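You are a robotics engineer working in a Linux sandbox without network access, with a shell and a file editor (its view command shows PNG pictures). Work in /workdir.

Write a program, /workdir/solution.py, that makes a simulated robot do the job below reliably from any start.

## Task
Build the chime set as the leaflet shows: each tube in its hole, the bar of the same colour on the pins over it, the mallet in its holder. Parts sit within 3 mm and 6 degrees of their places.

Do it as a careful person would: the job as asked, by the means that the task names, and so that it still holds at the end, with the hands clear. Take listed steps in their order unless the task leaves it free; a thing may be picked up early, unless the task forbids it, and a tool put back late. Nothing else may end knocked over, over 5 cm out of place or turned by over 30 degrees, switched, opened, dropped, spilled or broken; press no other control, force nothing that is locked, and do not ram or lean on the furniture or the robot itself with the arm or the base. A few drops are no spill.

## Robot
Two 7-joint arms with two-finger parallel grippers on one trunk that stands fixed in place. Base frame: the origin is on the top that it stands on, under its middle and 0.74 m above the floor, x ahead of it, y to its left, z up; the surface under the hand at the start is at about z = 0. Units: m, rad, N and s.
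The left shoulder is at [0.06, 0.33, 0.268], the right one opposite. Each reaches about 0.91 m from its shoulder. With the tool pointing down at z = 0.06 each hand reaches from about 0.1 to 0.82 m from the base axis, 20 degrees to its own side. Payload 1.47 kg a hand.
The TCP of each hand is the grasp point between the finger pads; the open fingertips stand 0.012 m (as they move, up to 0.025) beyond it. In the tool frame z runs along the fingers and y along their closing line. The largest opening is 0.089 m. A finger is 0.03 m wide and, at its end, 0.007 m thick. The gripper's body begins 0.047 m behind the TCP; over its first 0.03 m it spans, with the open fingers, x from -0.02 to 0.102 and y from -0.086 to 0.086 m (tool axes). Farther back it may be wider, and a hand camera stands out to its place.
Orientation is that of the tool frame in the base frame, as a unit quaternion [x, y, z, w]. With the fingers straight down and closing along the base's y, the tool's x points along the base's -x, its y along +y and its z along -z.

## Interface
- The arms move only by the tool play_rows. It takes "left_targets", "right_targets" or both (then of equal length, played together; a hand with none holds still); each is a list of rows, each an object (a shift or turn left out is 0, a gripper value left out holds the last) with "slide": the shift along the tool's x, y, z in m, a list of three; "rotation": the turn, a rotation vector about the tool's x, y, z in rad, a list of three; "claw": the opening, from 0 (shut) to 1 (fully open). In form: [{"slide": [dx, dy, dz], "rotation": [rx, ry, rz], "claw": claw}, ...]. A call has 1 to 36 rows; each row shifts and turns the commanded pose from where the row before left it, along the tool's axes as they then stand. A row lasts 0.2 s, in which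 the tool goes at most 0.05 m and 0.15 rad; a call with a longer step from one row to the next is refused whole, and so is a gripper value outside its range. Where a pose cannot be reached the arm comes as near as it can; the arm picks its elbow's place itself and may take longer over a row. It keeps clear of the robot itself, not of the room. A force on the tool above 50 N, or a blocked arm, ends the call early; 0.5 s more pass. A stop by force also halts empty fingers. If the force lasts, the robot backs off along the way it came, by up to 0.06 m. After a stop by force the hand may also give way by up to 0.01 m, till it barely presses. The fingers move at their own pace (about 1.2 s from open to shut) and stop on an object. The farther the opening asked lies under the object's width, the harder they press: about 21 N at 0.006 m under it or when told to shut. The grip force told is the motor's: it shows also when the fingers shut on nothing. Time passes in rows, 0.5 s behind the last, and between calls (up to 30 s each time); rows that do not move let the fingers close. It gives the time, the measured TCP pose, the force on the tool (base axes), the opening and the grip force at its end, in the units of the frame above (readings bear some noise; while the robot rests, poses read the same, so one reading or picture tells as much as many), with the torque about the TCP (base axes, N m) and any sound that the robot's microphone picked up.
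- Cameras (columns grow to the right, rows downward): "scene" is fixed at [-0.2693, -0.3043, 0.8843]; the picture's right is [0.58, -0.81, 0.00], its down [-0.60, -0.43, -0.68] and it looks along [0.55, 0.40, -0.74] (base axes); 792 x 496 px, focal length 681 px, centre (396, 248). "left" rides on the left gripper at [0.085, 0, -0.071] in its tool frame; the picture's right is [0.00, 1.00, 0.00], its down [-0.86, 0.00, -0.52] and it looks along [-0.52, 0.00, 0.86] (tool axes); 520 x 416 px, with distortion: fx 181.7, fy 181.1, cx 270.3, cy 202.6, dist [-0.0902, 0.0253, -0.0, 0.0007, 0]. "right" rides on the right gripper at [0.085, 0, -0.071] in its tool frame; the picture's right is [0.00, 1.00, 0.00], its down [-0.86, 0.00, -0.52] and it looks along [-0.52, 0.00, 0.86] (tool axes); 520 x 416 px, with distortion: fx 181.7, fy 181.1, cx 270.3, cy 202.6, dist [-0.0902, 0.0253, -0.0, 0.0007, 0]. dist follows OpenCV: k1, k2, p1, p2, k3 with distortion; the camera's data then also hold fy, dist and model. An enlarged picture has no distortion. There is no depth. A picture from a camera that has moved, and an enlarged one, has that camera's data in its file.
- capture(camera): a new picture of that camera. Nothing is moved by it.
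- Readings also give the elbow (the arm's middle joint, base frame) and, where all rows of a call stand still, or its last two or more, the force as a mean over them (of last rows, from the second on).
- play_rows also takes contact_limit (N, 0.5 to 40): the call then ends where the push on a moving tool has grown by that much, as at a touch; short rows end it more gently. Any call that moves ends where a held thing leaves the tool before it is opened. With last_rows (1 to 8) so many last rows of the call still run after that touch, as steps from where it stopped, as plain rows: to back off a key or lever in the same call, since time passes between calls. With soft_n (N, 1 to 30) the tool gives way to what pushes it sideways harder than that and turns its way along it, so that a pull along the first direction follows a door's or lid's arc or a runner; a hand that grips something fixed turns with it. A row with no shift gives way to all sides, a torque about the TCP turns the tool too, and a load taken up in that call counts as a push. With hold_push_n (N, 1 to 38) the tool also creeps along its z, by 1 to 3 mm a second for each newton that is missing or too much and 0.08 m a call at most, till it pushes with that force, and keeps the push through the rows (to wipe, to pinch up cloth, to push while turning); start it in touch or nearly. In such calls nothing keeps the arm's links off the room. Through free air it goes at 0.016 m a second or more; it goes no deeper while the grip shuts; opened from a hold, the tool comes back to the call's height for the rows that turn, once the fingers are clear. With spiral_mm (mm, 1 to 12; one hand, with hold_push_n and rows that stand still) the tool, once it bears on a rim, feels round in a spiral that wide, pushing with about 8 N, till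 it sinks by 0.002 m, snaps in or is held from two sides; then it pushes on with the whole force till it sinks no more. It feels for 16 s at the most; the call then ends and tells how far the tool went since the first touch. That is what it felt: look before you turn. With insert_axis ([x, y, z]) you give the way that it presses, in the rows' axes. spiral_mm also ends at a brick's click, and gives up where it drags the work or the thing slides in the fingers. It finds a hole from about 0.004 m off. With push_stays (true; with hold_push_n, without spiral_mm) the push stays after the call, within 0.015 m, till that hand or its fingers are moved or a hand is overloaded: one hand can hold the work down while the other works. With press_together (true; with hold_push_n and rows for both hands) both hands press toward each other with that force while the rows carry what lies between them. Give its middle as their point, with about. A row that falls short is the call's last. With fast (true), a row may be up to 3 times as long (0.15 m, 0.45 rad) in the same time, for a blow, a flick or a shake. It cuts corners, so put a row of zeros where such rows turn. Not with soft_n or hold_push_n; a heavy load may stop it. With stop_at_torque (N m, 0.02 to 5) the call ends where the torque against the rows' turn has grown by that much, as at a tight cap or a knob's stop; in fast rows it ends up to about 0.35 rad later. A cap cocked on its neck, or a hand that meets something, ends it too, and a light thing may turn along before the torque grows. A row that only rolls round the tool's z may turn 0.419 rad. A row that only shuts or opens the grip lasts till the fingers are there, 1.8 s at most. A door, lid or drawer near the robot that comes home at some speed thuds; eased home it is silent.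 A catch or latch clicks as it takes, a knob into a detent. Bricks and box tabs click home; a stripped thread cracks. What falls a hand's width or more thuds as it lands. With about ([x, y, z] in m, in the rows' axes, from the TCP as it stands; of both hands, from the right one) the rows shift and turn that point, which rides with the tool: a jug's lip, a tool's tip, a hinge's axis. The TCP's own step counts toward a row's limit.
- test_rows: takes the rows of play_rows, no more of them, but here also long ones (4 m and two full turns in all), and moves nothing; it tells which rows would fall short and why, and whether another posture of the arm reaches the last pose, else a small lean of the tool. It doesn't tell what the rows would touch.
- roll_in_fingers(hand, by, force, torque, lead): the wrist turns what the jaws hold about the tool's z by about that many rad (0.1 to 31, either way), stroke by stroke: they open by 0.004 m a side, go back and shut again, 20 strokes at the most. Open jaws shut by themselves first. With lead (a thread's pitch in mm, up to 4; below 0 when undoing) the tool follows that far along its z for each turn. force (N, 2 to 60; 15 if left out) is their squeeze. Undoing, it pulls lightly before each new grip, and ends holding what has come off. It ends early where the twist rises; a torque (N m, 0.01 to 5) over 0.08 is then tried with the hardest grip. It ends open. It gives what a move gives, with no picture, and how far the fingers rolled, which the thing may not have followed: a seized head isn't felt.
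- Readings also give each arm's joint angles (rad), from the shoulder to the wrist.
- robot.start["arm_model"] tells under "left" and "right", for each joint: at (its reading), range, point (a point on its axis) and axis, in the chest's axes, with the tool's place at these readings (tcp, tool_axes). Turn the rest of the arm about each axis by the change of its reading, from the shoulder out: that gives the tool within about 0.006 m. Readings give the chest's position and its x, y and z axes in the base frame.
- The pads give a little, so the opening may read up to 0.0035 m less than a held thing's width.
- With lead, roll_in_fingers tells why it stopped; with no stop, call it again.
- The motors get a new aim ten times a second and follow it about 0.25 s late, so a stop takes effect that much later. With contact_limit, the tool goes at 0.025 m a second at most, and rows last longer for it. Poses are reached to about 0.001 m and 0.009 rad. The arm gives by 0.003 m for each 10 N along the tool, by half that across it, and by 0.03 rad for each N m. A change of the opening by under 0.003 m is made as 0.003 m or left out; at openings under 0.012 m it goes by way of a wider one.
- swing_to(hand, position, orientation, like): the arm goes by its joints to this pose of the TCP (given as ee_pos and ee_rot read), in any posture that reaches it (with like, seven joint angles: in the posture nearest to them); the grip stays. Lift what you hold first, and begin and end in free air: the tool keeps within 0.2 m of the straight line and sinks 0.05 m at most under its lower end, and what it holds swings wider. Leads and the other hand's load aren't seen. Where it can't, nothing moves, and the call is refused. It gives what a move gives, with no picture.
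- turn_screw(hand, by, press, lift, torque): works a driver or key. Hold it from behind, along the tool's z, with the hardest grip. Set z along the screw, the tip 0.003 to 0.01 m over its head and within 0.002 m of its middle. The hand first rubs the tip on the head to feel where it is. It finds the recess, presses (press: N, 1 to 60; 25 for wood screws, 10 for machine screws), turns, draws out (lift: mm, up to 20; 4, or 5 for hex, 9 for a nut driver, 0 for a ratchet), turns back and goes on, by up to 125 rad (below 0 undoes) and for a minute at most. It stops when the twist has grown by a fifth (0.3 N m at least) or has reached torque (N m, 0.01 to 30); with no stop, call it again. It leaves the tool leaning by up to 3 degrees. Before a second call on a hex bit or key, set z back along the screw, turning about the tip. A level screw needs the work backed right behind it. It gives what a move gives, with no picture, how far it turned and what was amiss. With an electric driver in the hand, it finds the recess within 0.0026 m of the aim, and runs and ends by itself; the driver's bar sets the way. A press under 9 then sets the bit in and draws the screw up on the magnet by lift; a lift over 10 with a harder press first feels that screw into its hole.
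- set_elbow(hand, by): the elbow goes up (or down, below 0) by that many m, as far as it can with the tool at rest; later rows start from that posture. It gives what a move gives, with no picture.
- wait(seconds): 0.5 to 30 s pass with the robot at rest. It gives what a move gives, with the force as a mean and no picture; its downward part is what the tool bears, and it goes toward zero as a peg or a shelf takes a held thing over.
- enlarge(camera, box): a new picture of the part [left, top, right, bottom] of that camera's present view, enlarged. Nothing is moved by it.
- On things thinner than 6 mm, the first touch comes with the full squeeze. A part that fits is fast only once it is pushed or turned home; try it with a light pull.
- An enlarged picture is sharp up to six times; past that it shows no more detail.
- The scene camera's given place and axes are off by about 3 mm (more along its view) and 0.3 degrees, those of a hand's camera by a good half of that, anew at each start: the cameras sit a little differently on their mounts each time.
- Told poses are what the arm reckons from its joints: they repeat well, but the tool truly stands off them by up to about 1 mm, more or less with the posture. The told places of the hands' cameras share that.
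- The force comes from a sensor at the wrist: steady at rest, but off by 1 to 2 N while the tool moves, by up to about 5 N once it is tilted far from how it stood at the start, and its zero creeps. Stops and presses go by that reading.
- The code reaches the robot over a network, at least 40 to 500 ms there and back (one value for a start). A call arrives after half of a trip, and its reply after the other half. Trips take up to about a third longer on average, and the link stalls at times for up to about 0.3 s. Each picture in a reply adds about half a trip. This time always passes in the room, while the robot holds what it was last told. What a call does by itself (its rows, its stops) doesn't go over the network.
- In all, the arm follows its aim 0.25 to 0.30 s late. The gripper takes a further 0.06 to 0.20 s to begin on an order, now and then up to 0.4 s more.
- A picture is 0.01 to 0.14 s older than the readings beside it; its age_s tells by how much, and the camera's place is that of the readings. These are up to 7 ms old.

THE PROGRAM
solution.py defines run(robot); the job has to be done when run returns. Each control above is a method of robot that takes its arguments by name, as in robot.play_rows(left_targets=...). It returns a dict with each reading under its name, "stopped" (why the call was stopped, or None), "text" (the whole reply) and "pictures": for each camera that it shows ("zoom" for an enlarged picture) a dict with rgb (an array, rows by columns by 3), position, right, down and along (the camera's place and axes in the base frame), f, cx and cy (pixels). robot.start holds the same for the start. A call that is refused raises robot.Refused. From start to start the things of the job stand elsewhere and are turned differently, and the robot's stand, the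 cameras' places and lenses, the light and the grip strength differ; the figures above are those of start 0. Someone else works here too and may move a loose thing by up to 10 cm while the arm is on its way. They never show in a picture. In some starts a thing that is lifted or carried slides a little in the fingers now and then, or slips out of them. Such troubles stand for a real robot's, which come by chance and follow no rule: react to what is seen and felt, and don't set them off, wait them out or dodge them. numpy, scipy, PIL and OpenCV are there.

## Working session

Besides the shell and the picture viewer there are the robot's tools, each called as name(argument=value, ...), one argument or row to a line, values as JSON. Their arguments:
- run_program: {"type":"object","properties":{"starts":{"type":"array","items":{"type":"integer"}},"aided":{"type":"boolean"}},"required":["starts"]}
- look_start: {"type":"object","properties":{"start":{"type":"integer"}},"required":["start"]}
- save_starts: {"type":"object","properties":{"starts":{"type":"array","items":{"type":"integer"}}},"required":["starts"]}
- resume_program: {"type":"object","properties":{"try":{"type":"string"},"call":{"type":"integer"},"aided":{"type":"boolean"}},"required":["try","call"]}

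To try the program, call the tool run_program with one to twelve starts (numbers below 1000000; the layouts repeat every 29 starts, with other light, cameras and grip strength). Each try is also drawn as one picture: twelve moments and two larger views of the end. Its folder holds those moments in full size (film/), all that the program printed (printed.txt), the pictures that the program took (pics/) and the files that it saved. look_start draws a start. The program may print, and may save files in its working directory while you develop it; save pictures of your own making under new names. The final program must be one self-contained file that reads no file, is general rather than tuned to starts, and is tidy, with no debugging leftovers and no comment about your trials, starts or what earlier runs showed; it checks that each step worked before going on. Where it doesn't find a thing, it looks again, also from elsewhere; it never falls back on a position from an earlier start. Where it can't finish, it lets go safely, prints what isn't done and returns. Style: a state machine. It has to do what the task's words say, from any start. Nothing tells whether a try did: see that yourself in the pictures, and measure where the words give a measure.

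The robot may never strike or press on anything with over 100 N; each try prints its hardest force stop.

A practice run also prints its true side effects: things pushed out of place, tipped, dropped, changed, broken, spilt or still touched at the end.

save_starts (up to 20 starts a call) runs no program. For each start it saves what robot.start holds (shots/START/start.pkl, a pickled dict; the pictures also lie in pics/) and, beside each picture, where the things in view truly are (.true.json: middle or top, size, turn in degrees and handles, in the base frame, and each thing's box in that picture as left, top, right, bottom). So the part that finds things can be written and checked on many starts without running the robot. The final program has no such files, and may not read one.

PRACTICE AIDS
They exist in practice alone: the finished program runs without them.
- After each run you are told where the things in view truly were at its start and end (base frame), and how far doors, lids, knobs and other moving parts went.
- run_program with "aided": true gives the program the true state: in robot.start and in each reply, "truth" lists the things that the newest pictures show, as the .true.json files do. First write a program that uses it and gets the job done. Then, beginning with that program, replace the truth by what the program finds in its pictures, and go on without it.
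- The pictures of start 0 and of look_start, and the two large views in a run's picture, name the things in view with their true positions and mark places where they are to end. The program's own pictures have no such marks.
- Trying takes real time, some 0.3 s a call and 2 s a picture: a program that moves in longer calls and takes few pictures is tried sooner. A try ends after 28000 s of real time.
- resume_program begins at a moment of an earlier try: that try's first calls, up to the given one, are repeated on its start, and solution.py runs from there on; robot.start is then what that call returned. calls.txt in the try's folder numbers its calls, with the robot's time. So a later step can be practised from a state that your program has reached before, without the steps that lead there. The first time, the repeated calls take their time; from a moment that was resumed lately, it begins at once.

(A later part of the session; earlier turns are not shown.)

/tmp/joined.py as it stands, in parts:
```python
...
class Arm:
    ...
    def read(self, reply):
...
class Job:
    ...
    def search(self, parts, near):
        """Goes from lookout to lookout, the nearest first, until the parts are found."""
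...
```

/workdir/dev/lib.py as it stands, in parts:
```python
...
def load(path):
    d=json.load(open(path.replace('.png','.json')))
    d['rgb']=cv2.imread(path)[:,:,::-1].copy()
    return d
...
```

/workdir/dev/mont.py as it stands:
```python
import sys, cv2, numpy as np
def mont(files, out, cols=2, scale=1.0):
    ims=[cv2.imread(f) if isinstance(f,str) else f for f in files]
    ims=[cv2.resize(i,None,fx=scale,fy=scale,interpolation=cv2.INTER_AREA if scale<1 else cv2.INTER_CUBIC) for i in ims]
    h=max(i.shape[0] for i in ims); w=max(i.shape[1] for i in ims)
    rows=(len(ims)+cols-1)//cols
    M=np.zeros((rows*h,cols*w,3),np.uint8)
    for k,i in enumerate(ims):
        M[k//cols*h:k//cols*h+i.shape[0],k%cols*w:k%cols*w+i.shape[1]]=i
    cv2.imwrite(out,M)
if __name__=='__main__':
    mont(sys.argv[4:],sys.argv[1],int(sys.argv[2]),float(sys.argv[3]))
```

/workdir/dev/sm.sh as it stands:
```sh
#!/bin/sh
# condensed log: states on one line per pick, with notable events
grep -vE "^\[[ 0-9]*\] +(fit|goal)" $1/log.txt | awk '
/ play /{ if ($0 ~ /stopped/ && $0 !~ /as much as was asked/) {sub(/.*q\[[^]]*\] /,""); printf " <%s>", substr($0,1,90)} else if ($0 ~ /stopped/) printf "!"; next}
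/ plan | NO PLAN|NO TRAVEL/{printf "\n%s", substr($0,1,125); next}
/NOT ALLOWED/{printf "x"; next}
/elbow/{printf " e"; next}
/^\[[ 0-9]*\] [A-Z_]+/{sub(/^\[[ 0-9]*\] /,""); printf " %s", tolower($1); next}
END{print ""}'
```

```bash
cd /workdir; dev/sm.sh runs/014_start2 | cut -c1-250; grep -nE "RELEASE" -A6 runs/014_start2/log.txt | grep -E "fit" | cut -c1-150
```

```text
 find_frame survey choose
[  84   53]   plan green tube right seat at[237.  -55.2  71. ] [-165    0    0] w30/42 c0.0 1.3s approach grasp carry align lower release e choose
[ 123   82]   plan orange tube right seat at[285.2 -68.3  88.9] [-120  -15    0] w30/42 c0.5 2.7s approach grasp carry align lower release e choose
[ 161  111]   plan red tube right seat at[ 147.6 -100.    97.9] [-105    0    0] w30/42 c0.0 1.0s approach grasp carry align lower release choose
[ 204  139]   plan yellow tube right seat at[ 119.4 -228.1   68.9] [-120  -15    0] w30/42 c0.5 2.9s approach grasp carry align lower release e choosexx
[ 262  176]   plan blue tube left lay down at[ 88.5 -33.7  31.2] [ 93 -23   5] w42/54 c2.3 14.2s approach grasp carry align lower! release e choose
[ 305  205]   plan blue tube left stand up at[ 161.1 -145.2   44.5] [ 90 -25   0] w30/42 c0.9 1.1s approach grasp carry align lower release choose
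[ 343  232]   plan blue tube left seat at[ 232.8 -127.1   64.9] [105   0   0] w30/42 c0.0 0.9s approach grasp carry align lower release choose
[ 374  257]   NO PLAN orange bar [234.1 319.2  27. ] z[ 0.1  0.  57.3] yaw-0.0 0.1s
[ 375  257]   plan green bar left seat at[234.1 363.3  44.6] [180   0   0] w26/38 c1.7 0.8s approach grasp carry align lower release choose
[ 413  283]   plan orange bar left seat at[234.1 323.6  42.5] [180   0  14] w26/38 c4.4 0.7s approach grasp carry align lower release e choose
[ 453  311]   plan red bar left seat at[234.2 407.4  44.7] [180   0   0] w26/38 c1.7 0.5s approach grasp carry align lower release choose
[ 488  336]   plan blue bar left seat at[234.1 451.3  44.6] [180   0   0] w26/38 c1.7 0.7s approach grasp carry align lower release choose
[ 524  362]   plan yellow bar left seat at[234.1 495.3  44.7] [180   0   0] w26/38 c0.0 0.7s approach grasp carry align lower release choose
[ 564  394]   plan mallet right seat at[ 287.8 -220.6  186.2] [-165    0    0] w24/36 c0.0 4.4s approach grasp carry align lower release choose
[ 610  425]   plan mallet right seat at[278.2  -6.6 230.8] [-90  -1   0] w24/36 c0.0 0.7s approach grasp carry align lower release choose
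[ 657  454]   plan mallet right seat at[276.5 -11.7 230.8] [-120    0    0] w24/36 c0.0 0.7s approach grasp carry align lower release choose
[ 703  482]   plan mallet right seat at[274.8 -11.3 230.9] [-120    0    0] w24/36 c0.0 0.6s approach grasp carry align lower release choose
[ 752  515]   NO PLAN yellow tube [234.5 138.4  99. ] z[-0.2 -0.  57.3] yaw-45.1 6.8s choose choose choose check finish
73-[ 120   82]     fit v23 green tube q0.78 n77 [233.8  92.8  98.3] z[-0.1  0.  57.3] yaw-15.2 d[ 0.1 -0.1 -0. ]
74-[ 120   82]     fit v23 green tube q0.87 n60 [233.4  92.8  97.6] z[ 0.4  0.  57.3] yaw-15.2 d[-0.4 -0.1 -0.8]
102-[ 160  111]     fit v26 orange tube q0.95 n77 [233.8 183.7  98.7] z[-0.1  0.  57.3] yaw-60.2 d[-0.3  0.6 -0.1]
128-[ 202  139]     fit v29 red tube q0.89 n77 [233.3 228.5  98.8] z[-0.1 -0.1 57.3] yaw-30.2 d[-0.5  0.4 -0. ]
155-[ 248  169]     fit v32 yellow tube q0.88 n77 [234.5 138.4  99. ] z[-0.2 -0.  57.3] yaw-45.1 d[ 0.7  0.2 -0. ]
185-[ 304  205]     fit v35 blue tube q0.82 n63 [ 161.1 -147.1   28.2] z[ -0.2 -57.1   5. ] yaw168.2 d[-1.8  0.4 -0. ]
212-[ 342  232]     fit v38 blue tube q0.94 n93 [ 232.8 -127.1   54. ] z[ 0.1 -0.1 57.3] yaw-157.1 d[-0.1 -0.2 -0. ]
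238-[ 374  257]     fit v41 blue tube q0.77 n77 [234.2  47.7  98.9] z[-0.1  0.  57.3] yaw-82.2 d[-0.3 -0.5 -0.1]
239-[ 374  257]     fit v41 blue tube q0.87 n60 [233.5  47.7  97.9] z[ 0.4  0.  57.3] yaw-82.2 d[-0.9 -0.5 -1.1]
269-[ 412  283]     fit v45 green bar q0.93 n80 [234.3  93.4 109.1] z[ 0.2  0.1 57.3] yaw-0.1 d[ 0.6 -0.1 -0. ]
298-[ 453  311]     fit v49 orange bar q0.86 n87 [233.7 183.3 109. ] z[ 0.4  1.  57.3] yaw0.1 d[ 0.3 -0.3 -0.1]
326-[ 488  336]     fit v53 red bar q0.96 n91 [234.3 228.5 109. ] z[ 0.3 -0.  57.3] yaw-0.3 d[0.4 0.5 0. ]
354-[ 524  362]     fit v57 blue bar q0.93 n76 [234.1  48.3 108.7] z[ 0.2  0.  57.3] yaw0.0 d[ 0.3  0.3 -0. ]
383-[ 560  389]     fit v61 yellow bar q0.95 n84 [234.2 137.6 108.7] z[ 0.3  0.  57.3] yaw-0.1 d[-0.  -0.5 -0. ]
413-[ 610  425]     fit v64 mallet q0.91 n68 [278.2  -6.6 221.6] z[-0.   1.2 57.3] yaw-15.2 d[-5.8  4.1  0.1]
441-[ 657  454]     fit v67 mallet q0.91 n68 [276.5 -11.7 221.6] z[-0.1 -0.5 57.3] yaw-105.3 d[-7.3 -0.7  0. ]
469-[ 702  482]     fit v70 mallet q0.90 n68 [274.8 -11.3 221.6] z[-0.1 -0.2 57.3] yaw-165.4 d[-7.8  0.1  0. ]
497-[ 745  510]     fit v73 mallet q0.90 n66 [281.5 -11.9 221.7] z[-0.1 -0.1 57.3] yaw134.4 d[-0.2 -0.1  0. ]
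```

```bash
cd /workdir; dev/sm.sh runs/014_start9 | cut -c1-250; grep -nE "RELEASE" -A6 runs/014_start9/log.txt | grep -E "fit" | cut -c1-150;  dev/sm.sh runs/014_start11 | cut -c1-250; grep -nE "RELEASE" -A6 runs/014_start11/log.txt | grep -E "fit" | cut -c1-150
```

```text
 find_frame survey choose
[  85   58]   plan orange tube right seat at[303.8 -54.5  89. ] [-135    0    0] w30/42 c0.0 1.2s approach grasp carry align lower release choose
[ 133   91]   plan blue tube right seat at[ 270.1 -111.7   65. ] [-135    0    0] w30/42 c0.0 1.3s approach grasp carry align lower release choose
[ 172  117]   plan red tube right seat at[ 199.9 -103.2   98. ] [-120    0    0] w30/42 c0.0 1.0s approach grasp carry align lower release choose
[ 213  145]   plan yellow tube right seat at[ 261.1 -282.8   68.9] [-165    0    0] w30/42 c0.0 1.3s approach grasp carry align lower release choosexxxxxxxxxxxxxxx
[ 355  208]   plan green tube left lay down at[121.3 171.   32.5] [-23  12   0] w30/42 c0.4 104.4s approach grasp carry align lower release choose
[ 403  243]   plan green tube left stand up at[ 193.6 -125.6   44.4] [  0 -26   0] w30/42 c0.9 1.2s approach grasp carry align lower release choose
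[ 449  279]   plan green tube right seat at[ 216.  -194.    70.9] [-135    0    0] w30/42 c0.0 10.7s approach grasp carry align lower release choose
[ 493  309]   NO PLAN orange bar [284.3 320.3  27. ] z[ 0.1  0.1 57.3] yaw0.0 0.1s
[ 500  316]   plan green bar left seat at[284.3 364.4  44.6] [-180    0    0] w26/38 c1.7 7.1s approach grasp carry align lower release e choose
[ 544  346]   NO PLAN green tube [284.2  96.3  98.7] z[-0.1 -0.1 57.3] yaw90.3 2.9s choose choose choose
[ 782  538]   plan orange bar left seat at[284.3 324.7  42.5] [-180    0   14] w26/38 c4.2 1.0s approach grasp carry align lower release choose
[ 825  567]   plan red bar left seat at[284.3 408.4  44.7] [-180    0    0] w26/38 c1.6 0.9s approach grasp carry align lower release choose
[ 873  595]   plan blue bar left seat at[284.3 452.4  44.7] [-180    0    0] w26/38 c1.6 0.8s approach grasp carry align lower release choose
[ 923  624]   plan yellow bar left seat at[284.3 496.5  44.7] [-180    0    0] w26/38 c0.0 0.9s approach grasp carry align lower release choose
[ 980  658]   plan mallet right seat at[ 339.5 -217.3  186.2] [-165    0    0] w24/36 c0.0 6.5s approach grasp carry align lower! align lower release e choose check finish
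73-[ 132   91]     fit v23 orange tube q0.93 n77 [283.7 185.   98.7] z[-0.  -0.  57.3] yaw-44.7 d[-0.4 -0.5 -0. ]
99-[ 171  117]     fit v26 blue tube q0.80 n77 [285.   50.8  98.7] z[-0.1 -0.  57.3] yaw-44.7 d[ 0.2  0.7 -0. ]
125-[ 212  145]     fit v29 red tube q0.85 n77 [283.7 230.1  98.7] z[-0.1 -0.  57.3] yaw-44.7 d[-0.4 -0.3 -0. ]
151-[ 251  174]     fit v32 yellow tube q0.86 n77 [284.  139.6  98.6] z[-0.1  0.  57.3] yaw-29.7 d[-0.4 -0.4 -0.1]
194-[ 401  243]     fit v35 green tube q0.88 n106 [ 192.  -125.6   28. ] z[-57.2   0.    3.5] yaw83.9 d[ 0.4 -0.6 -0. ]
221-[ 438  270]     fit v38 green tube q0.91 n97 [ 215.9 -194.    60. ] z[ 0.  -0.3 57.3] yaw90.0 d[ 0.1  1.  -0. ]
248-[ 493  309]     fit v41 green tube q0.86 n77 [284.2  96.3  98.7] z[-0.1 -0.1 57.3] yaw90.3 d[ 0.1  0.8 -0.1]
279-[ 541  346]     fit v45 green bar q0.87 n80 [285.7  93.5 109. ] z[ 0.4 -0.  57.3] yaw0.0 d[ 0.7 -0.6  0. ]
370-[ 824  567]     fit v94 orange bar q0.90 n87 [284.4 183.8 109.1] z[ 0.3  0.3 57.3] yaw-0.0 d[ 0.  -0.8 -0. ]
400-[ 873  595]     fit v98 red bar q0.95 n92 [285.  228.7 109.1] z[ 0.2  0.  57.3] yaw-0.0 d[-0.3  0.2 -0. ]
429-[ 922  624]     fit v102 blue bar q0.93 n76 [285.1  48.7 109.1] z[ 0.1  0.3 57.3] yaw0.0 d[ 0.2  0.  -0.1]
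457-[ 973  653]     fit v106 yellow bar q0.94 n85 [285.4 138.8 109.1] z[ 0.2 -0.  57.3] yaw0.0 d[ 0.6 -0.1 -0. ]
498-[1048  698]     fit v110 mallet q0.94 n66 [335.3 -10.9 221.9] z[-0.1 -0.6 57.3] yaw-14.7 d[ 0.9 -1.9  0. ]
 find_frame survey choose
[  87   55]   plan orange tube right seat at[ 333.7 -171.    89. ] [-135    0    0] w30/42 c0.0 1.1s approach grasp carry align lower release choose
[ 131   92]   plan blue tube right seat at[ 300.8 -220.5   65. ] [-150    0    0] w30/42 c0.0 1.3s approach grasp carry align lower release choose
[ 170  118]   plan red tube right seat at[ 180.7 -214.8   86. ] [180 -14   0] w30/42 c0.5 1.4s approach choose
[ 175  122]   plan red tube right seat at[ 186.3 -211.6   98.5] [-150  -15    0] w30/42 c0.5 0.9s approach grasp carry align lower release choosexx
[ 247  160]   NO PLAN blue tube [283.3 -52.2  97. ] z[ 0.5  0.  57.3] yaw-29.8 36.1s
[ 249  160]   plan yellow tube right seat at[ 167.9 -290.8   68.9] [-165  -15    0] w30/42 c0.5 2.5s approach grasp carry align lower release e choosexx
[ 331  200]   plan green tube right lay down at[ 435.8 -336.2   30.4] [-107   23    4] w48/60 c2.1 33.9s approach grasp carry align carry align lower release e choose
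[ 388  253]   plan green tube right stand up at[ 195.5 -218.3   44.4] [-44 -26   0] w30/42 c0.9 1.4s approach grasp carryxx put_aside! recover choosex
[ 436  284]   plan green tube right stand up at[ 197.8 -213.6   44.2] [-44 -33   0] w30/42 c1.2 5.2s approach grasp carry align lower release e choose
[ 477  318]   plan green tube right seat at[ 251.5 -230.5   70.9] [-150    0    0] w30/42 c0.0 1.5s approach grasp carry align lower release choose
[ 516  346]   NO PLAN orange bar [284.  218.1  27. ] z[-0.1 -0.1 57.3] yaw0.0 0.1s
[ 524  353]   plan green bar left seat at[284.  262.   44.6] [180   0   0] w26/38 c1.7 8.4s approach grasp carry align lower release choosexx
[ 600  390]   NO PLAN yellow tube [285.7  36.1  98.3] z[-0.3  0.1 57.3] yaw-29.8 34.1s choosexx
[ 639  410]   NO PLAN yellow tube [286.   35.3  98.5] z[-0.1  0.  57.3] yaw0.1 33.3s choosexx
[ 674  410]   NO PLAN yellow tube [286.   35.3  98.5] z[-0.1  0.  57.3] yaw0.1 32.7s choose
[ 684  452]   plan orange bar left seat at[284.  222.4  42.5] [-180    0   14] w26/38 c4.3 7.3s approach grasp carry align lower release choose
[ 734  481]   plan red bar left seat at[283.9 306.1  44.6] [-180    0    0] w26/38 c1.7 1.1s approach grasp carry align lower release choose
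[ 781  510]   plan blue bar left seat at[283.9 350.1  44.6] [180   0   0] w26/38 c1.7 0.9s approach grasp carry align lower release choose
[ 836  546]   plan mallet right seat at[ 338.9 -321.4  186.2] [-180    0    0] w24/36 c0.0 8.0s approach grasp carry align lower release choose
[ 888  580]   plan yellow bar left seat at[283.9 394.1  44.7] [180   0   0] w26/38 c0.0 6.0s approach grasp carry align lower release choose
[ 943  611]   plan mallet left seat at[ 335.6 -116.4  230.9] [105  -1   0] w24/36 c0.1 1.0s approach grasp carry align lower release choose
[ 997  643]   plan mallet left seat at[ 336.2 -109.8  231. ] [105   1   0] w24/36 c0.0 0.9s approach grasp carry align lower! align lower! align lower release choose
[1075  694]   plan mallet left seat at[ 328.8 -113.3  231.1] [120   0   0] w24/36 c0.0 0.9s approach grasp carry align lower release choose check finish
75-[ 130   92]     fit v23 orange tube q0.88 n77 [285.2  82.2  98.1] z[-0.2  0.1 57.3] yaw-44.8 d[ 0.7  0.5 -0.1]
101-[ 169  118]     fit v26 blue tube q0.66 n77 [284.  -52.2  98.4] z[-0.2  0.  57.3] yaw-29.8 d[ 0.2  0.5 -0. ]
102-[ 169  118]     fit v26 blue tube q0.77 n60 [283.3 -52.2  97. ] z[ 0.5  0.  57.3] yaw-29.8 d[-0.6  0.5 -1.4]
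133-[ 211  150]     fit v30 red tube q0.86 n77 [285.  127.1  97.9] z[-0.4 -0.1 57.3] yaw-14.8 d[ 0.2  0.6 -0.1]
164-[ 297  200]     fit v33 yellow tube q0.84 n77 [285.7  36.1  98.3] z[-0.3  0.1 57.3] yaw-29.8 d[ 0.9 -0.5 -0.1]
199-[ 387  253]     fit v37 green tube q0.79 n67 [ 194.3 -217.1   28.1] z[-40.9  39.9   4. ] yaw72.2 d[-4.1 -5.8  0. ]
200-[ 387  253]     fit v37 green tube q0.78 n67 [ 194.4 -217.3   28.1] z[-40.8  40.1   3.4] yaw68.5 d[-4.  -6.   0.1]
251-[ 476  318]     fit v44 green tube q0.93 n93 [ 251.5 -230.5   60. ] z[ 0.1  0.  57.3] yaw-45.0 d[ 1.2 -2.4 -0. ]
277-[ 515  346]     fit v47 green tube q0.87 n77 [285.1  -8.4  98.3] z[-0.2 -0.2 57.3] yaw-29.8 d[ 0.4 -0.1 -0.1]
309-[ 566  384]     fit v51 green bar q0.94 n79 [284.1  -8.2 108.7] z[ 0.3 -0.  57.3] yaw0.4 d[ 0.4 -0.1 -0. ]
354-[ 733  481]     fit v61 orange bar q0.90 n82 [283.4  81.7 108.9] z[ 0.3 -0.3 57.3] yaw0.0 d[-0.2 -0.6  0. ]
383-[ 781  510]     fit v65 red bar q0.96 n91 [284.5 126.9 108.9] z[ 0.3  0.  57.3] yaw0.3 d[ 0.4  0.  -0. ]
412-[ 828  539]     fit v69 blue bar q0.95 n78 [284.  -53.2 108.9] z[ 0.1  0.  57.3] yaw0.2 d[ 0.8 -0.2 -0.1]
440-[ 882  575]     fit v72 mallet q0.94 n66 [ 335.6 -116.3  221.7] z[ 0.  -1.  57.3] yaw0.3 d[ 1.1 -3.4 -0. ]
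469-[ 942  611]     fit v76 yellow bar q0.93 n83 [284.5  36.4 108.9] z[ 0.2  0.  57.3] yaw-0.1 d[ 0.6 -0.3 -0. ]
497-[ 996  643]     fit v79 mallet q0.94 n66 [ 336.1 -109.9  221.8] z[ 0.1  0.6 57.3] yaw75.4 d[2.5 1.9 0. ]
546-[1074  694]     fit v84 mallet q0.92 n68 [ 328.9 -113.3  221.8] z[-0.2 -0.4 57.3] yaw150.4 d[-4.9 -1.3  0. ]
575-[1122  724]     fit v87 mallet q0.94 n66 [ 333.  -113.7  221.8] z[-0.1 -0.7 57.3] yaw-149.6 d[-0.8 -1.9  0. ]
```

```bash
cd /workdir; ls runs/014_start2 runs/014_start2/film | head -40; cat runs/014_start2/printed.txt | head -40; sed -n '384,500p' runs/014_start2/log.txt | cut -c1-200
```

```text
runs/014_start2:
calls.txt
film
film.png
log.txt
pics
printed.txt
solution.py
views.pkl

runs/014_start2/film:
00_0s.png
01_44s.png
02_68s.png
03_106s.png
04_136s.png
05_197s.png
06_249s.png
07_343s.png
08_423s.png
09_587s.png
10_689s.png
11_769s.png
Not in place: yellow tube.
[ 560  389] CHOOSE yellow bar
[ 564  394]     play left n17  -> [279.2 478.9 338.6] [-89.8  -0.4  -0.2] gap33.9 F[-0.5 -0.7 -0.6] q[ 0.5 -1.  -0.6  2.3 -0.5  1.8  1.6] 
[ 564  394]   plan mallet right seat at[ 287.8 -220.6  186.2] [-165    0    0] w24/36 c0.0 4.4s
[ 564  394] APPROACH mallet
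[ 570  400]     play right n24  -> [ 289.1 -220.5  245.5] [-164.9    0.3    0.2] gap35.1 F[0.2 0.  0.2] q[ 1.1 -0.9 -0.5  2.6 -0.4  1.4  0.6] 
[ 571  400]     fit v62 mallet q0.93 n64 [ 288.6 -220.   177. ] z[-0.2 -0.  57.3] yaw-0.1 d[0.8 0.6 0. ]
[ 571  400] GRASP mallet
[ 573  402]     play right n2  -> [ 288.4 -220.   216.5] [-164.9    0.4    0.2] gap35.1 F[0.1 0.  0.2] q[ 1.1 -0.9 -0.5  2.7 -0.4  1.3  0.6] 
[ 575  404]     play right n6 6 -> [ 288.7 -220.3  189.5] [-164.9    0.1   -0.2] gap35.1 F[ 0.  -0.1  0. ] q[ 1.1 -0.9 -0.6  2.8 -0.5  1.2  0.6] 
[ 576  405]     play right n1 6 -> [ 288.7 -220.3  186.2] [-164.9    0.1   -0.2] gap35.1 F[-0.2  0.   0. ] q[ 1.1 -0.9 -0.6  2.8 -0.5  1.2  0.6] 
[ 578  406]     play right n1  -> [ 288.6 -220.2  186.3] [-164.9    0.1   -0.2] gap23.5 F[-0.2  0.1  0.1] q[ 1.1 -0.9 -0.6  2.8 -0.5  1.2  0.6] 
[ 582  408]     play right n8  -> [ 287.5 -219.7  264.5] [-164.9    0.4    0.2] gap23.5 F[-0.1 -0.3 -0.3] q[ 1.1 -0.9 -0.5  2.6 -0.4  1.4  0.6] 
[ 582  408] CARRY mallet
[ 586  411]     play right n10  -> [284.1 -32.3 279.6] [-179.9   -0.2   -0.1] gap23.5 F[-0.1 -0.3 -0.4] q[ 1.3 -0.4 -0.3  2.2 -0.1  1.3  1. ] 
[ 586  411] ALIGN mallet
[ 587  411]     fit v63 mallet q0.92 n87 [284.6 -32.  271.6] z[ 0.5  0.2 57.3] yaw-15.1 d[0.6 0.2 1.2]
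[ 587  411]     fit v63 frame q0.88 n24 [234.  138.3  86.6] z[ 0.  -0.  57.3] yaw-0.0 d[-0.3  0.   0. ]
[ 587  411] LOWER mallet
[ 587  411]   goal seat [283.4 -11.1 229.5] [180.    0.3  -0.3] rise 50 held [ 0.5 -0.2  8. ] z[  0.3  -0.3 -57.3] yaw15.2
[ 589  413]     play right n3  -> [283.6 -11.  273.8] [-179.8    0.3   -0.3] gap23.5 F[-0.1 -0.1 -0.1] q[ 1.3 -0.3 -0.3  2.2 -0.1  1.2  1. ] 
[ 590  414]     play right n2 6 -> [283.7 -11.5 268.5] [179.5   0.2  -0.3] gap23.5 F[-0.1  0.2  0. ] q[ 1.3 -0.3 -0.3  2.2 -0.1  1.2  1. ] 
[ 592  415]     play right n1 6 -> [283.8 -11.1 265. ] [-179.8    0.3   -0.3] gap23.5 F[ 0.1  0.  -0.1] q[ 1.3 -0.3 -0.3  2.2 -0.1  1.2  1. ] 
[ 598  419]     play right n18 7 -> [283.3 -10.6 231.3] [179.7   0.3  -0.2] gap23.5 F[-0.2 -0.7  4. ] q[ 1.3 -0.3 -0.3  2.3 -0.1  1.1  1.1] 
[ 599  420]     play right n1  -> [283.3 -10.6 231.3] [179.7   0.3  -0.2] gap23.5 F[-0.2 -0.6  4. ] q[ 1.3 -0.3 -0.3  2.3 -0.1  1.1  1.1] 
[ 602  421]     play right n1  -> [282.7 -10.7 231.1] [179.8   0.3  -0.5] gap23.5 F[0.2 0.  2.7] q[ 1.3 -0.3 -0.3  2.3 -0.1  1.1  1.1] 
[ 604  422]     play right n1  -> [282.6 -10.7 231.1] [179.7   0.3  -0.3] gap23.5 F[0.2 0.3 0.7] q[ 1.3 -0.3 -0.3  2.3 -0.1  1.1  1.1] 
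[ 604  422] RELEASE mallet
[ 606  423]     play right n1  -> [282.6 -10.7 231.1] [179.7   0.3  -0.3] gap31.6 F[0.  0.  0.1] q[ 1.3 -0.3 -0.3  2.3 -0.1  1.1  1.1] 
[ 609  425]     play right n4  -> [282.9 -11.  291.8] [179.7   0.3  -0.5] gap31.6 F[0. 0. 0.] q[ 1.3 -0.3 -0.3  2.2 -0.1  1.3  1. ] 
[ 610  425]     fit v64 mallet q0.91 n68 [278.2  -6.6 221.6] z[-0.   1.2 57.3] yaw-15.2 d[-5.8  4.1  0.1]
[ 610  425] CHOOSE mallet
[ 610  425]   plan mallet right seat at[278.2  -6.6 230.8] [-90  -1   0] w24/36 c0.0 0.7s
[ 610  425] APPROACH mallet
[ 615  429]     play right n16  -> [278.3  -5.6 291.1] [-89.8  -1.3   0.2] gap35.7 F[ 0.1 -0.1  0.2] q[ 1.5 -0.3 -0.5  2.1 -0.2  1.3 -0.4] 
[ 615  429]     fit v65 mallet q0.93 n66 [278.9  -7.3 221.6] z[-1.8  1.  57.3] yaw-8.7 d[ 0.7 -0.6  0.1]
[ 615  429] GRASP mallet
[ 617  431]     play right n3  -> [277.3  -7.2 260.1] [-83.3  -1.2   1.4] gap35.7 F[ 0.1 -0.1 -0.3] q[ 1.5 -0.3 -0.5  2.2 -0.2  1.2 -0.5] 
[ 619  432]     play right n6 6 -> [278.4  -7.6 234.2] [-83.3  -1.3   1.5] gap35.7 F[0.1 0.  0.1] q[ 1.5 -0.3 -0.5  2.3 -0.2  1.1 -0.5] 
[ 620  433]     play right n1 6 -> [278.5  -7.3 230.9] [-83.9  -1.1   1.5] gap35.7 F[-0.1 -0.1  0.3] q[ 1.5 -0.3 -0.5  2.3 -0.2  1.1 -0.5] 
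[ 623  435]     play right n1  -> [278.5  -7.3 231. ] [-83.9  -1.1   1.5] gap23.5 F[-0.1  0.1  0.4] q[ 1.5 -0.3 -0.5  2.3 -0.2  1.1 -0.5] 
[ 626  437]     play right n8  -> [277.8  -6.8 302.6] [-83.3  -1.2   1.6] gap23.5 F[-0.1  0.  -0.2] q[ 1.6 -0.3 -0.5  2.1 -0.2  1.3 -0.5] 
[ 626  437] CARRY mallet
[ 633  442]     play right n19  -> [283.7 -33.2 281. ] [-179.9    0.1    0. ] gap23.5 F[ 0.1  0.  -0.1] q[ 1.3 -0.4 -0.3  2.2 -0.1  1.3  1. ] 
[ 633  442] ALIGN mallet
[ 634  442]     fit v66 mallet q0.92 n87 [282.8 -33.1 272.5] z[ 0.4  0.8 57.3] yaw-105.1 d[-1.   0.1  0.7]
[ 634  442]     fit v66 frame q0.84 n24 [234.  138.2  86.6] z[ 0.  -0.  57.3] yaw-0.1 d[-0.1 -0.1  0. ]
[ 634  442] LOWER mallet
[ 634  442]   goal seat [284.6 -11.1 230. ] [179.9   0.5  -0.8] rise 50 held [-0.9 -0.1  8.5] z[  0.5  -0.8 -57.3] yaw105.2
[ 636  443]     play right n3  -> [285.1 -10.6 274.5] [180.    0.5  -0.6] gap23.5 F[ 0.1 -0.2 -0.1] q[ 1.3 -0.3 -0.3  2.2 -0.1  1.2  1. ] 
[ 638  444]     play right n2 6 -> [284.5 -11.1 269.1] [180.    0.5  -0.7] gap23.5 F[ 0.  -0.2  0.1] q[ 1.3 -0.3 -0.3  2.2 -0.1  1.2  1. ] 
[ 639  446]     play right n2 6 -> [284.5 -11.  265.6] [180.    0.5  -0.6] gap23.5 F[-0.1  0.   0. ] q[ 1.3 -0.3 -0.3  2.2 -0.1  1.2  1. ] 
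[ 647  450]     play right n18 7 -> [285.2 -10.9 230.9] [180.    0.8  -0.9] gap23.5 F[-0.4 -0.6  4. ] q[ 1.3 -0.3 -0.3  2.3 -0.1  1.1  1. ] 
[ 649  451]     play right n1  -> [285.3 -10.8 230.9] [180.    0.8  -0.9] gap23.5 F[-0.3 -0.5  2.8] q[ 1.3 -0.3 -0.3  2.3 -0.1  1.1  1. ] 
[ 651  452]     play right n1  -> [285.3 -10.9 230.9] [180.    0.8  -0.9] gap23.5 F[-0.2 -0.1  0.9] q[ 1.3 -0.3 -0.3  2.3 -0.1  1.1  1. ] 
[ 651  452] RELEASE mallet
[ 654  453]     play right n1  -> [285.3 -10.9 230.9] [180.    0.8  -0.9] gap31.6 F[-0.2 -0.1  0.3] q[ 1.3 -0.3 -0.3  2.3 -0.1  1.1  1. ] 
[ 656  454]     play right n4  -> [284.8 -12.6 291.3] [179.9   0.8  -1. ] gap31.6 F[ 0.   0.  -0.1] q[ 1.3 -0.3 -0.3  2.2 -0.1  1.3  1. ] 
[ 657  454]     fit v67 mallet q0.91 n68 [276.5 -11.7 221.6] z[-0.1 -0.5 57.3] yaw-105.3 d[-7.3 -0.7  0. ]
[ 657  454] CHOOSE mallet
[ 657  454]   plan mallet right seat at[276.5 -11.7 230.8] [-120    0    0] w24/36 c0.0 0.7s
[ 657  454] APPROACH mallet
[ 661  458]     play right n12  -> [276.5 -12.1 290.4] [-120.1    0.4   -0.4] gap35.7 F[-0.1 -0.1  0.1] q[ 1.5 -0.4 -0.4  2.2 -0.1  1.3  0.1] 
[ 662  458]     fit v68 mallet q0.94 n66 [277.4 -12.3 221.6] z[-1.8  0.4 57.3] yaw-108.1 d[ 0.9 -0.7  0. ]
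[ 662  458] GRASP mallet
[ 664  459]     play right n2  -> [276.4 -11.6 260.8] [-122.8    0.5    1.6] gap35.7 F[-0.2 -0.2  0.4] q[ 1.4 -0.3 -0.4  2.3 -0.2  1.2  0.1] 
[ 666  461]     play right n6 6 -> [277.5 -12.3 233.6] [-122.8    0.5    1.6] gap35.7 F[-0.2 -0.2  0.3] q[ 1.4 -0.3 -0.4  2.3 -0.2  1.1  0.1] 
[ 667  462]     play right n1 6 -> [276.3 -12.6 230.8] [-123.3    1.     1.8] gap35.7 F[ 0.2 -0.2  0.1] q[ 1.4 -0.3 -0.4  2.3 -0.2  1.1  0.1] 
[ 670  464]     play right n1  -> [276.4 -12.7 230.8] [-123.3    1.     1.8] gap23.5 F[ 0.8 -0.2  0.3] q[ 1.4 -0.3 -0.4  2.3 -0.2  1.1  0.1] 
[ 674  466]     play right n8  -> [275.7 -11.5 303. ] [-122.7    0.2    2. ] gap23.5 F[ 0.   0.1 -0.3] q[ 1.5 -0.4 -0.4  2.2 -0.2  1.3  0.1] 
[ 674  466] CARRY mallet
[ 680  470]     play right n14  -> [283.5 -32.6 280.8] [179.9  -0.1  -0.2] gap23.5 F[-0.1  0.   0.2] q[ 1.3 -0.4 -0.3  2.2 -0.1  1.3  1. ] 
[ 680  470] ALIGN mallet
[ 681  470]     fit v69 mallet q0.93 n88 [284.1 -32.1 272.9] z[ 0.1 -0.1 57.3] yaw-165.4 d[0.7 0.4 1.4]
[ 681  470]     fit v69 frame q0.85 n25 [232.9 137.8  86.6] z[ 0.  -0.  57.3] yaw-0.1 d[-1.  -0.3  0. ]
[ 681  470] LOWER mallet
[ 681  470]   goal seat [282.  -11.8 229.4] [179.9  -0.1  -0.2] rise 50 held [ 0.6 -0.4  7.9] z[ -0.1  -0.2 -57.3] yaw165.3
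[ 683  471]     play right n3  -> [282.1 -10.9 273.6] [179.9  -0.1  -0.1] gap23.5 F[-0.3 -0.1  0.1] q[ 1.3 -0.3 -0.3  2.2 -0.1  1.2  1. ] 
[ 685  472]     play right n2 6 -> [282.8 -11.9 268.8] [179.9  -0.1  -0.2] gap23.5 F[-0.2  0.   0.2] q[ 1.3 -0.3 -0.3  2.2 -0.1  1.2  1. ] 
[ 686  473]     play right n2 6 -> [281.8 -12.5 265.7] [179.9  -0.1  -0.1] gap23.5 F[0.1 0.1 0.1] q[ 1.3 -0.3 -0.3  2.2 -0.1  1.2  1. ] 
[ 693  478]     play right n18 7 -> [282.3 -11.1 230.5] [179.9  -0.    0. ] gap23.5 F[-0.1 -0.8  4.3] q[ 1.3 -0.3 -0.3  2.3 -0.1  1.1  1. ] 
[ 695  479]     play right n1  -> [282.  -11.3 230.7] [179.9  -0.   -0.1] gap23.5 F[ 0.3 -0.1  2.9] q[ 1.3 -0.3 -0.3  2.3 -0.1  1.1  1. ] 
[ 697  480]     play right n1  -> [281.9 -11.3 230.8] [179.9  -0.   -0.2] gap23.5 F[0.2 0.  1.1] q[ 1.3 -0.3 -0.3  2.3 -0.1  1.1  1. ] 
[ 697  480] RELEASE mallet
[ 699  481]     play right n1  -> [281.9 -11.3 230.7] [179.9  -0.1  -0.2] gap31.6 F[ 0.1 -0.1  0.5] q[ 1.3 -0.3 -0.3  2.3 -0.1  1.1  1. ] 
[ 701  482]     play right n4  -> [281.3 -11.5 291.3] [179.9  -0.   -0.3] gap31.6 F[-0.2 -0.3  0. ] q[ 1.3 -0.3 -0.3  2.2 -0.1  1.3  1. ] 
[ 702  482]     fit v70 mallet q0.90 n68 [274.8 -11.3 221.6] z[-0.1 -0.2 57.3] yaw-165.4 d[-7.8  0.1  0. ]
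[ 702  482] CHOOSE mallet
[ 703  482]   plan mallet right seat at[274.8 -11.3 230.9] [-120    0    0] w24/36 c0.0 0.6s
[ 703  482] APPROACH mallet
[ 705  486]     play right n11  -> [274.9 -11.2 290.4] [-120.3   -0.1   -0.1] gap35.7 F[-0.2  0.   0.4] q[ 1.5 -0.4 -0.4  2.2 -0.1  1.3  0.1] 
[ 706  486]     fit v71 mallet q0.94 n66 [275.5 -11.8 221.7] z[-1.9  0.9 57.3] yaw-166.6 d[ 0.7 -0.5  0. ]
[ 706  486] GRASP mallet
[ 708  487]     play right n2  -> [274.3 -11.1 260.3] [-121.     0.6    2.3] gap35.7 F[-0.2 -0.2 -0.1] q[ 1.4 -0.3 -0.4  2.3 -0.2  1.2  0.1] 
[ 710  489]     play right n6 6 -> [275.1 -11.9 233.2] [-121.1    0.6    2.3] gap35.7 F[-0.1 -0.1  0.2] q[ 1.4 -0.3 -0.4  2.3 -0.2  1.1  0.1] 
[ 711  490]     play right n1 6 -> [275.1 -11.7 230.8] [-121.1    0.1    2. ] gap35.7 F[-0.3  0.   0.4] q[ 1.4 -0.3 -0.4  2.3 -0.2  1.1  0.1] 
[ 714  491]     play right n1  -> [275.3 -11.7 230.7] [-121.1    0.1    2. ] gap23.5 F[0.4 0.  0.5] q[ 1.4 -0.3 -0.4  2.3 -0.2  1.1  0.1] 
[ 718  494]     play right n8  -> [274.  -11.1 303. ] [-121.1    0.1    2. ] gap23.5 F[0.1 0.1 0. ] q[ 1.5 -0.4 -0.4  2.1 -0.2  1.3  0.1] 
[ 718  494] CARRY mallet
[ 723  497]     play right n14  -> [282.6 -33.6 280.4] [179.7  -0.   -0.1] gap23.5 F[-0.2 -0.1  0.1] q[ 1.3 -0.4 -0.3  2.3 -0.1  1.3  1. ] 
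[ 723  497] ALIGN mallet
[ 725  497]     fit v72 mallet q0.94 n88 [283.2 -33.1 272.6] z[-0.4  0.3 57.3] yaw134.3 d[0.7 0.5 1.4]
[ 725  497]     fit v72 frame q0.75 n27 [232.2 137.5  86.7] z[ 0.  -0.  57.3] yaw-0.2 d[-0.8 -0.4  0. ]
[ 725  497] LOWER mallet
[ 725  497]   goal seat [281.1 -12.2 229.5] [179.8  -0.4  -0.5] rise 50 held [ 0.6 -0.5  7.8] z[ -0.4  -0.4 -57.3] yaw-134.6
[ 727  499]     play right n3  -> [281.7 -12.2 273.2] [179.7  -0.3  -0.5] gap23.5 F[ 0.2 -0.2  0. ] q[ 1.3 -0.3 -0.3  2.2 -0.1  1.2  1. ] 
[ 728  500]     play right n2 6 -> [281.4 -12.6 269.3] [179.7  -0.3  -0.5] gap23.5 F[-0.2 -0.1  0.2] q[ 1.3 -0.3 -0.3  2.2 -0.1  1.2  1. ] 
[ 730  501]     play right n2 6 -> [280.9 -12.  265.1] [179.7  -0.3  -0.5] gap23.5 F[-0.1 -0.1  0.1] q[ 1.3 -0.3 -0.3  2.2 -0.1  1.2  1. ] 
[ 736  505]     play right n18 7 -> [281.5 -11.3 230.6] [179.7  -0.2  -0.5] gap23.5 F[-0.2 -0.7  4.2] q[ 1.3 -0.3 -0.3  2.3 -0.1  1.1  1. ] 
[ 738  506]     play right n1  -> [280.9 -12.  230.6] [179.7  -0.2  -0.6] gap23.5 F[ 0.2 -0.2  2.6] q[ 1.3 -0.3 -0.3  2.3 -0.1  1.1  1. ] 
[ 740  507]     play right n1  -> [280.9 -12.  230.6] [179.7  -0.2  -0.6] gap23.5 F[ 0.1 -0.1  0.8] q[ 1.3 -0.3 -0.3  2.3 -0.1  1.1  1. ] 
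[ 740  507] RELEASE mallet
[ 742  508]     play right n1  -> [280.9 -12.  230.5] [-179.8   -0.2   -0.6] gap31.6 F[-0.1 -0.1  0.2] q[ 1.3 -0.3 -0.3  2.3 -0.1  1.1  1. ] 
[ 744  510]     play right n4  -> [280.9 -12.3 291. ] [-179.8   -0.2   -0.6] gap31.6 F[ 0.  -0.1 -0.2] q[ 1.3 -0.3 -0.3  2.2 -0.1  1.3  1. ] 
[ 745  510]     fit v73 mallet q0.90 n66 [281.5 -11.9 221.7] z[-0.1 -0.1 57.3] yaw134.4 d[-0.2 -0.1  0. ]
[ 745  510] CHOOSE mallet
[ 751  515]     play right n15  -> [ 278.6 -477.8  340.1] [89.7  0.   0.2] gap31.6 F[0.  0.2 0. ] q[ 0.5 -1.  -0.6  2.3 -0.5  1.8  1.6] 
[ 752  515]   NO PLAN yellow tube [234.5 138.4  99. ] z[-0.2 -0.  57.3] yaw-45.1 6.8s
```

```bash
cd /workdir; ls shots/2; python3 - <<'E'
import json,glob,re
for d in sorted(glob.glob('runs/01[34]_start*')):
    k=int(d.split('start')[1])%29
    t=json.load(open(glob.glob(f'shots/{k}/**/*scene*.true.json',recursive=True)[0]))
    things=t if isinstance(t,list) else t.get('things',t)
    fr=[x for x in things if 'frame' in str(x.get('name'))][0]
    print(d,{a:fr[a] for a in fr if a in('middle','top','turn','turn_deg')})
    L=open(d+'/log.txt').read().split('\n')
    for i,l in enumerate(L):
        if 'RELEASE mallet' in l or re.search(r'\] CHECK',l):
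            for m in L[i+1:i+22]:
                if 'mallet q' in m: print('    ',l[12:20],m[12:120]); break
E
```

```text
pics
start.pkl
runs/013_start1 {}
     RELEASE      fit v62 mallet q0.93 n66 [285.8 -11.1 221.6] z[-0.1  0.6 57.3] yaw-14.7 d[1.  1.5 0. ]
runs/013_start3 {}
     RELEASE      fit v62 mallet q0.71 n68 [281.5  -5.  221.6] z[-0.  -0.4 57.3] yaw-29.8 d[-3.8  5.   0. ]
     CHECK ma     fit v68 mallet q0.94 n66 [281.7  -5.1 221.9] z[-1.3  1.8 57.3] yaw-31.3 d[ 0. -0.  0.]
runs/013_start4 {}
     RELEASE      fit v70 mallet q0.93 n66 [334.4  40.1 221.6] z[-0.1  0.1 57.3] yaw-29.9 d[0.3 0.8 0. ]
     CHECK ma     fit v76 mallet q0.93 n68 [334.8  39.7 221.6] z[-0.1 -0.  57.3] yaw-29.9 d[ 0.4 -0.5  0. ]
runs/013_start5 {}
     RELEASE      fit v62 mallet q0.91 n68 [329.1  -7.6 221.7] z[-0.2  1.1 57.3] yaw-14.9 d[-5.6  3.8  0. ]
     CHECK ma     fit v68 mallet q0.94 n66 [329.5  -7.9 221.7] z[-1.8  1.4 57.3] yaw-9.7 d[ 0.4 -0.3  0. ]
runs/014_start0 {}
     RELEASE      fit v64 mallet q0.94 n66 [334.1  40.7 221.7] z[-0.1 -0.  57.3] yaw-30.0 d[-1.   0.5  0. ]
     CHECK ma     fit v70 mallet q0.92 n68 [334.1  40.  221.7] z[-0.2 -0.1 57.3] yaw-30.0 d[-0.  -0.7  0. ]
runs/014_start11 {}
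     RELEASE      fit v72 mallet q0.94 n66 [ 335.6 -116.3  221.7] z[ 0.  -1.  57.3] yaw0.3 d[ 1.1 -3.4 -0. ]
     RELEASE      fit v79 mallet q0.94 n66 [ 336.1 -109.9  221.8] z[ 0.1  0.6 57.3] yaw75.4 d[2.5 1.9 0. ]
     RELEASE      fit v84 mallet q0.92 n68 [ 328.9 -113.3  221.8] z[-0.2 -0.4 57.3] yaw150.4 d[-4.9 -1.3  0. ]
     RELEASE      fit v87 mallet q0.94 n66 [ 333.  -113.7  221.8] z[-0.1 -0.7 57.3] yaw-149.6 d[-0.8 -1.9  0. ]
     CHECK ma     fit v93 mallet q0.92 n68 [ 333.2 -113.9  221.8] z[ 0.1 -0.8 57.3] yaw-149.4 d[ 0.2 -0.2  0. ]
runs/014_start13 {}
     RELEASE      fit v75 mallet q0.94 n66 [336.6 -16.3 221.9] z[ 0.1 -1.4 57.3] yaw-14.7 d[ 1.4 -3.6  0. ]
     RELEASE      fit v78 mallet q0.94 n66 [333.5 -13.5 221.8] z[-0.2 -0.1 57.3] yaw-89.5 d[-1.8 -1.   0. ]
     CHECK ma     fit v84 mallet q0.93 n68 [334.  -14.1 221.9] z[-0.3 -0.2 57.3] yaw-89.5 d[ 0.5 -0.6  0. ]
runs/014_start15 {}
     RELEASE      fit v90 mallet q0.93 n66 [333.1 -12.2 222.3] z[-0.1  0.1 57.3] yaw-15.2 d[-0.1 -0.6  0. ]
     CHECK ma     fit v91 mallet q0.92 n68 [333.1 -12.7 222.3] z[-0.1 -0.  57.3] yaw-15.1 d[ 0.  -0.5  0. ]
runs/014_start2 {}
     RELEASE      fit v64 mallet q0.91 n68 [278.2  -6.6 221.6] z[-0.   1.2 57.3] yaw-15.2 d[-5.8  4.1  0.1]
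     RELEASE      fit v67 mallet q0.91 n68 [276.5 -11.7 221.6] z[-0.1 -0.5 57.3] yaw-105.3 d[-7.3 -0.7  0. ]
     RELEASE      fit v70 mallet q0.90 n68 [274.8 -11.3 221.6] z[-0.1 -0.2 57.3] yaw-165.4 d[-7.8  0.1  0. ]
     RELEASE      fit v73 mallet q0.90 n66 [281.5 -11.9 221.7] z[-0.1 -0.1 57.3] yaw134.4 d[-0.2 -0.1  0. ]
     CHECK ma     fit v159 mallet q0.91 n68 [281.7 -12.8 221.7] z[-0.1 -0.2 57.3] yaw134.5 d[ 0.2 -0.9  0. ]
runs/014_start6 {}
     RELEASE      fit v80 mallet q0.94 n66 [335.  -13.1 221.7] z[-0.2  0.1 57.3] yaw-15.2 d[-0.1 -0.4  0. ]
     CHECK ma     fit v86 mallet q0.93 n68 [334.9 -13.7 221.7] z[-0.1 -0.  57.3] yaw-15.1 d[-0.1 -0.7  0. ]
runs/014_start7 {}
     RELEASE      fit v71 mallet q0.93 n66 [335.2  -9.9 221.7] z[-0.1 -0.1 57.3] yaw-15.1 d[ 0.2 -0.  -0. ]
     CHECK ma     fit v77 mallet q0.93 n68 [335.2 -10.2 221.7] z[-0.  -0.2 57.3] yaw-15.0 d[ 0.  -0.3  0. ]
runs/014_start9 {}
     RELEASE      fit v110 mallet q0.94 n66 [335.3 -10.9 221.9] z[-0.1 -0.6 57.3] yaw-14.7 d[ 0.9 -1.9  0. ]
     CHECK ma     fit v116 mallet q0.93 n68 [335.7 -10.7 221.9] z[ 0.3 -0.8 57.3] yaw-13.8 d[0.4 0.2 0. ]
```

```bash
cd /workdir/dev; cat lib.py | head -30; python3 vw.py 14.2 63 66 69 72; ls ../shots/2/pics; python3 -c "
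import json
t=json.load(open('../shots/2/pics/000_scene.true.json')); print(t if len(str(t))<3000 else str(t)[:3000])"
```

```text
import sys, json, glob, os, time
sys.path.insert(0,'/workdir/dev')
_src=''.join(open(f).read() for f in sorted(glob.glob('/workdir/src/[a-y]_*.py')))
open('/tmp/joined.py','w').write(_src)
exec(compile(_src,'/tmp/joined.py','exec'))
from mont import mont
np.set_printoptions(precision=2,suppress=True,linewidth=170)
def load(path):
    d=json.load(open(path.replace('.png','.json')))
    d['rgb']=cv2.imread(path)[:,:,::-1].copy()
    return d
CAM=np.array([85,0,-71.])
CAMAX=np.array([[0,1,0],[-0.8553,0,-0.5182],[-0.5182,0,0.8553]]).T
def tool_of(v):
    R=v.axes@CAMAX.T
    return pose(v.eye-R@CAM,R)
def draw(v,items,scale=1.5,others=()):
    im=cv2.resize(np.clip(v.rgb,0,255).astype(np.uint8)[:,:,::-1],None,fx=scale,fy=scale,interpolation=cv2.INTER_CUBIC)
    for th,at in items:
        P,N,K=v.edges(th,at,list(others))
        for p,k in zip(v.project(P),K):
            cv2.circle(im,tuple(np.round(((p+.5)*scale-.5)*16).astype(int).tolist()),20,[(255,255,0),(0,255,0),(255,0,0),(255,0,255)][k],-1,cv2.LINE_AA,4)
    return im
def show(at): return f'{at[:3,3]} z{at[:3,2]*57.3} x{at[:3,0]*57.3}'
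def wire(v,im,solids,scale=1.5,col=(0,255,0)):
    for s in solids:
        if s.round:
            a=np.linspace(0,2*np.pi,25); L=[np.column_stack([s.half[0]*np.cos(a),s.half[0]*np.sin(a),0*a+z]) for z in(-s.half[2],s.half[2])]
        else:
            C=np.array(list(itertools.product((-1,1),repeat=3)))
000_left.json
000_left.png
000_left.true.json
000_right.json
000_right.png
000_right.true.json
000_scene.json
000_scene.png
000_scene.true.json
{'time_s': 0.0, 'things': [{'name': 'resonator tube', 'centre': [0.149, -0.1, 0.05], 'size': [0.03, 0.029, 0.075], 'yaw': -90.0, 'tilt': 0, 'foot_top_z': [0.012, 0.087], 'box': [390, 314, 406, 345]}, {'name': 'chime bar', 'centre': [0.235, 0.407, 0.025], 'size': [0.026, 0.158, 0.005], 'yaw': -90.0, 'tilt': 0, 'foot_top_z': [0.022, 0.027], 'box': [217, 184, 262, 227]}, {'name': 'resonator tube', 'centre': [0.285, -0.07, 0.045], 'size': [0.03, 0.029, 0.066], 'yaw': -90.0, 'tilt': 0, 'foot_top_z': [0.012, 0.078], 'box': [414, 264, 429, 292]}, {'name': 'chime bar', 'centre': [0.235, 0.319, 0.025], 'size': [0.026, 0.149, 0.005], 'yaw': -90.0, 'tilt': 0, 'foot_top_z': [0.022, 0.027], 'box': [239, 200, 286, 248]}, {'name': 'resonator tube', 'centre': [0.12, -0.23, 0.029], 'size': [0.03, 0.029, 0.058], 'yaw': 123.0, 'tilt': 0, 'foot_top_z': [0.0, 0.058]}, {'name': 'chime bar', 'centre': [0.235, 0.495, 0.025], 'size': [0.026, 0.141, 0.005], 'yaw': -90.0, 'tilt': 0, 'foot_top_z': [0.022, 0.027], 'box': [207, 172, 232, 197]}, {'name': 'resonator tube', 'centre': [0.238, -0.055, 0.036], 'size': [0.03, 0.029, 0.048], 'yaw': -174.0, 'tilt': 0, 'foot_top_z': [0.012, 0.06], 'box': [396, 281, 410, 304]}, {'name': 'chime bar', 'centre': [0.235, 0.363, 0.025], 'size': [0.026, 0.129, 0.005], 'yaw': -90.0, 'tilt': 0, 'foot_top_z': [0.022, 0.027], 'box':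 [227, 195, 273, 236]}, {'name': 'resonator tube', 'centre': [0.087, -0.03, 0.014], 'size': [0.03, 0.029, 0.042], 'yaw': 83.0, 'tilt': 86, 'foot_top_z': [-0.007, 0.034], 'box': [340, 335, 362, 359]}, {'name': 'chime bar', 'centre': [0.235, 0.451, 0.025], 'size': [0.026, 0.122, 0.005], 'yaw': -90.0, 'tilt': 0, 'foot_top_z': [0.022, 0.027], 'box': [211, 182, 243, 214]}, {'name': 'chime mallet', 'centre': [0.29, -0.22, 0.101], 'size': [0.024, 0.024, 0.177], 'yaw': -90.0, 'tilt': 0, 'foot_top_z': [0.012, 0.189], 'box': [483, 266, 498, 310]}, {'name': 'sliding door', 'centre': [0.49, 0.119, 0.301], 'handles': [[0.435, -0.33, 0.285]], 'moves': 'slides', 'axis': [0.0, 1.0, 0.0], 'now': 0.97, 'shut_open': [0.0, 0.97], 'box': [211, 0, 732, 290]}, {'name': 'chime set leaflet', 'centre': [0.406, 0.13, 0.149], 'size': [0.42, 0.11, 0.297], 'yaw': -90.0, 'tilt': 0, 'foot_top_z': [0.0, 0.297], 'box': [291, 81, 466, 271]}, {'name': 'chime frame', 'centre': [0.235, 0.127, 0.064], 'size': [0.298, 0.136, 0.104], 'yaw': -90.0, 'tilt': 0, 'foot_top_z': [0.012, 0.116], 'box': [256, 194, 406, 310]}, {'name': 'chime work board', 'centre': [0.235, 0.13, 0.026], 'size': [0.79, 0.2, 0.052], 'yaw': -90.0, 'tilt': 0, 'foot_top_z': [0.0, 0.052], 'box': [207, 167, 512, 360]}]}
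```

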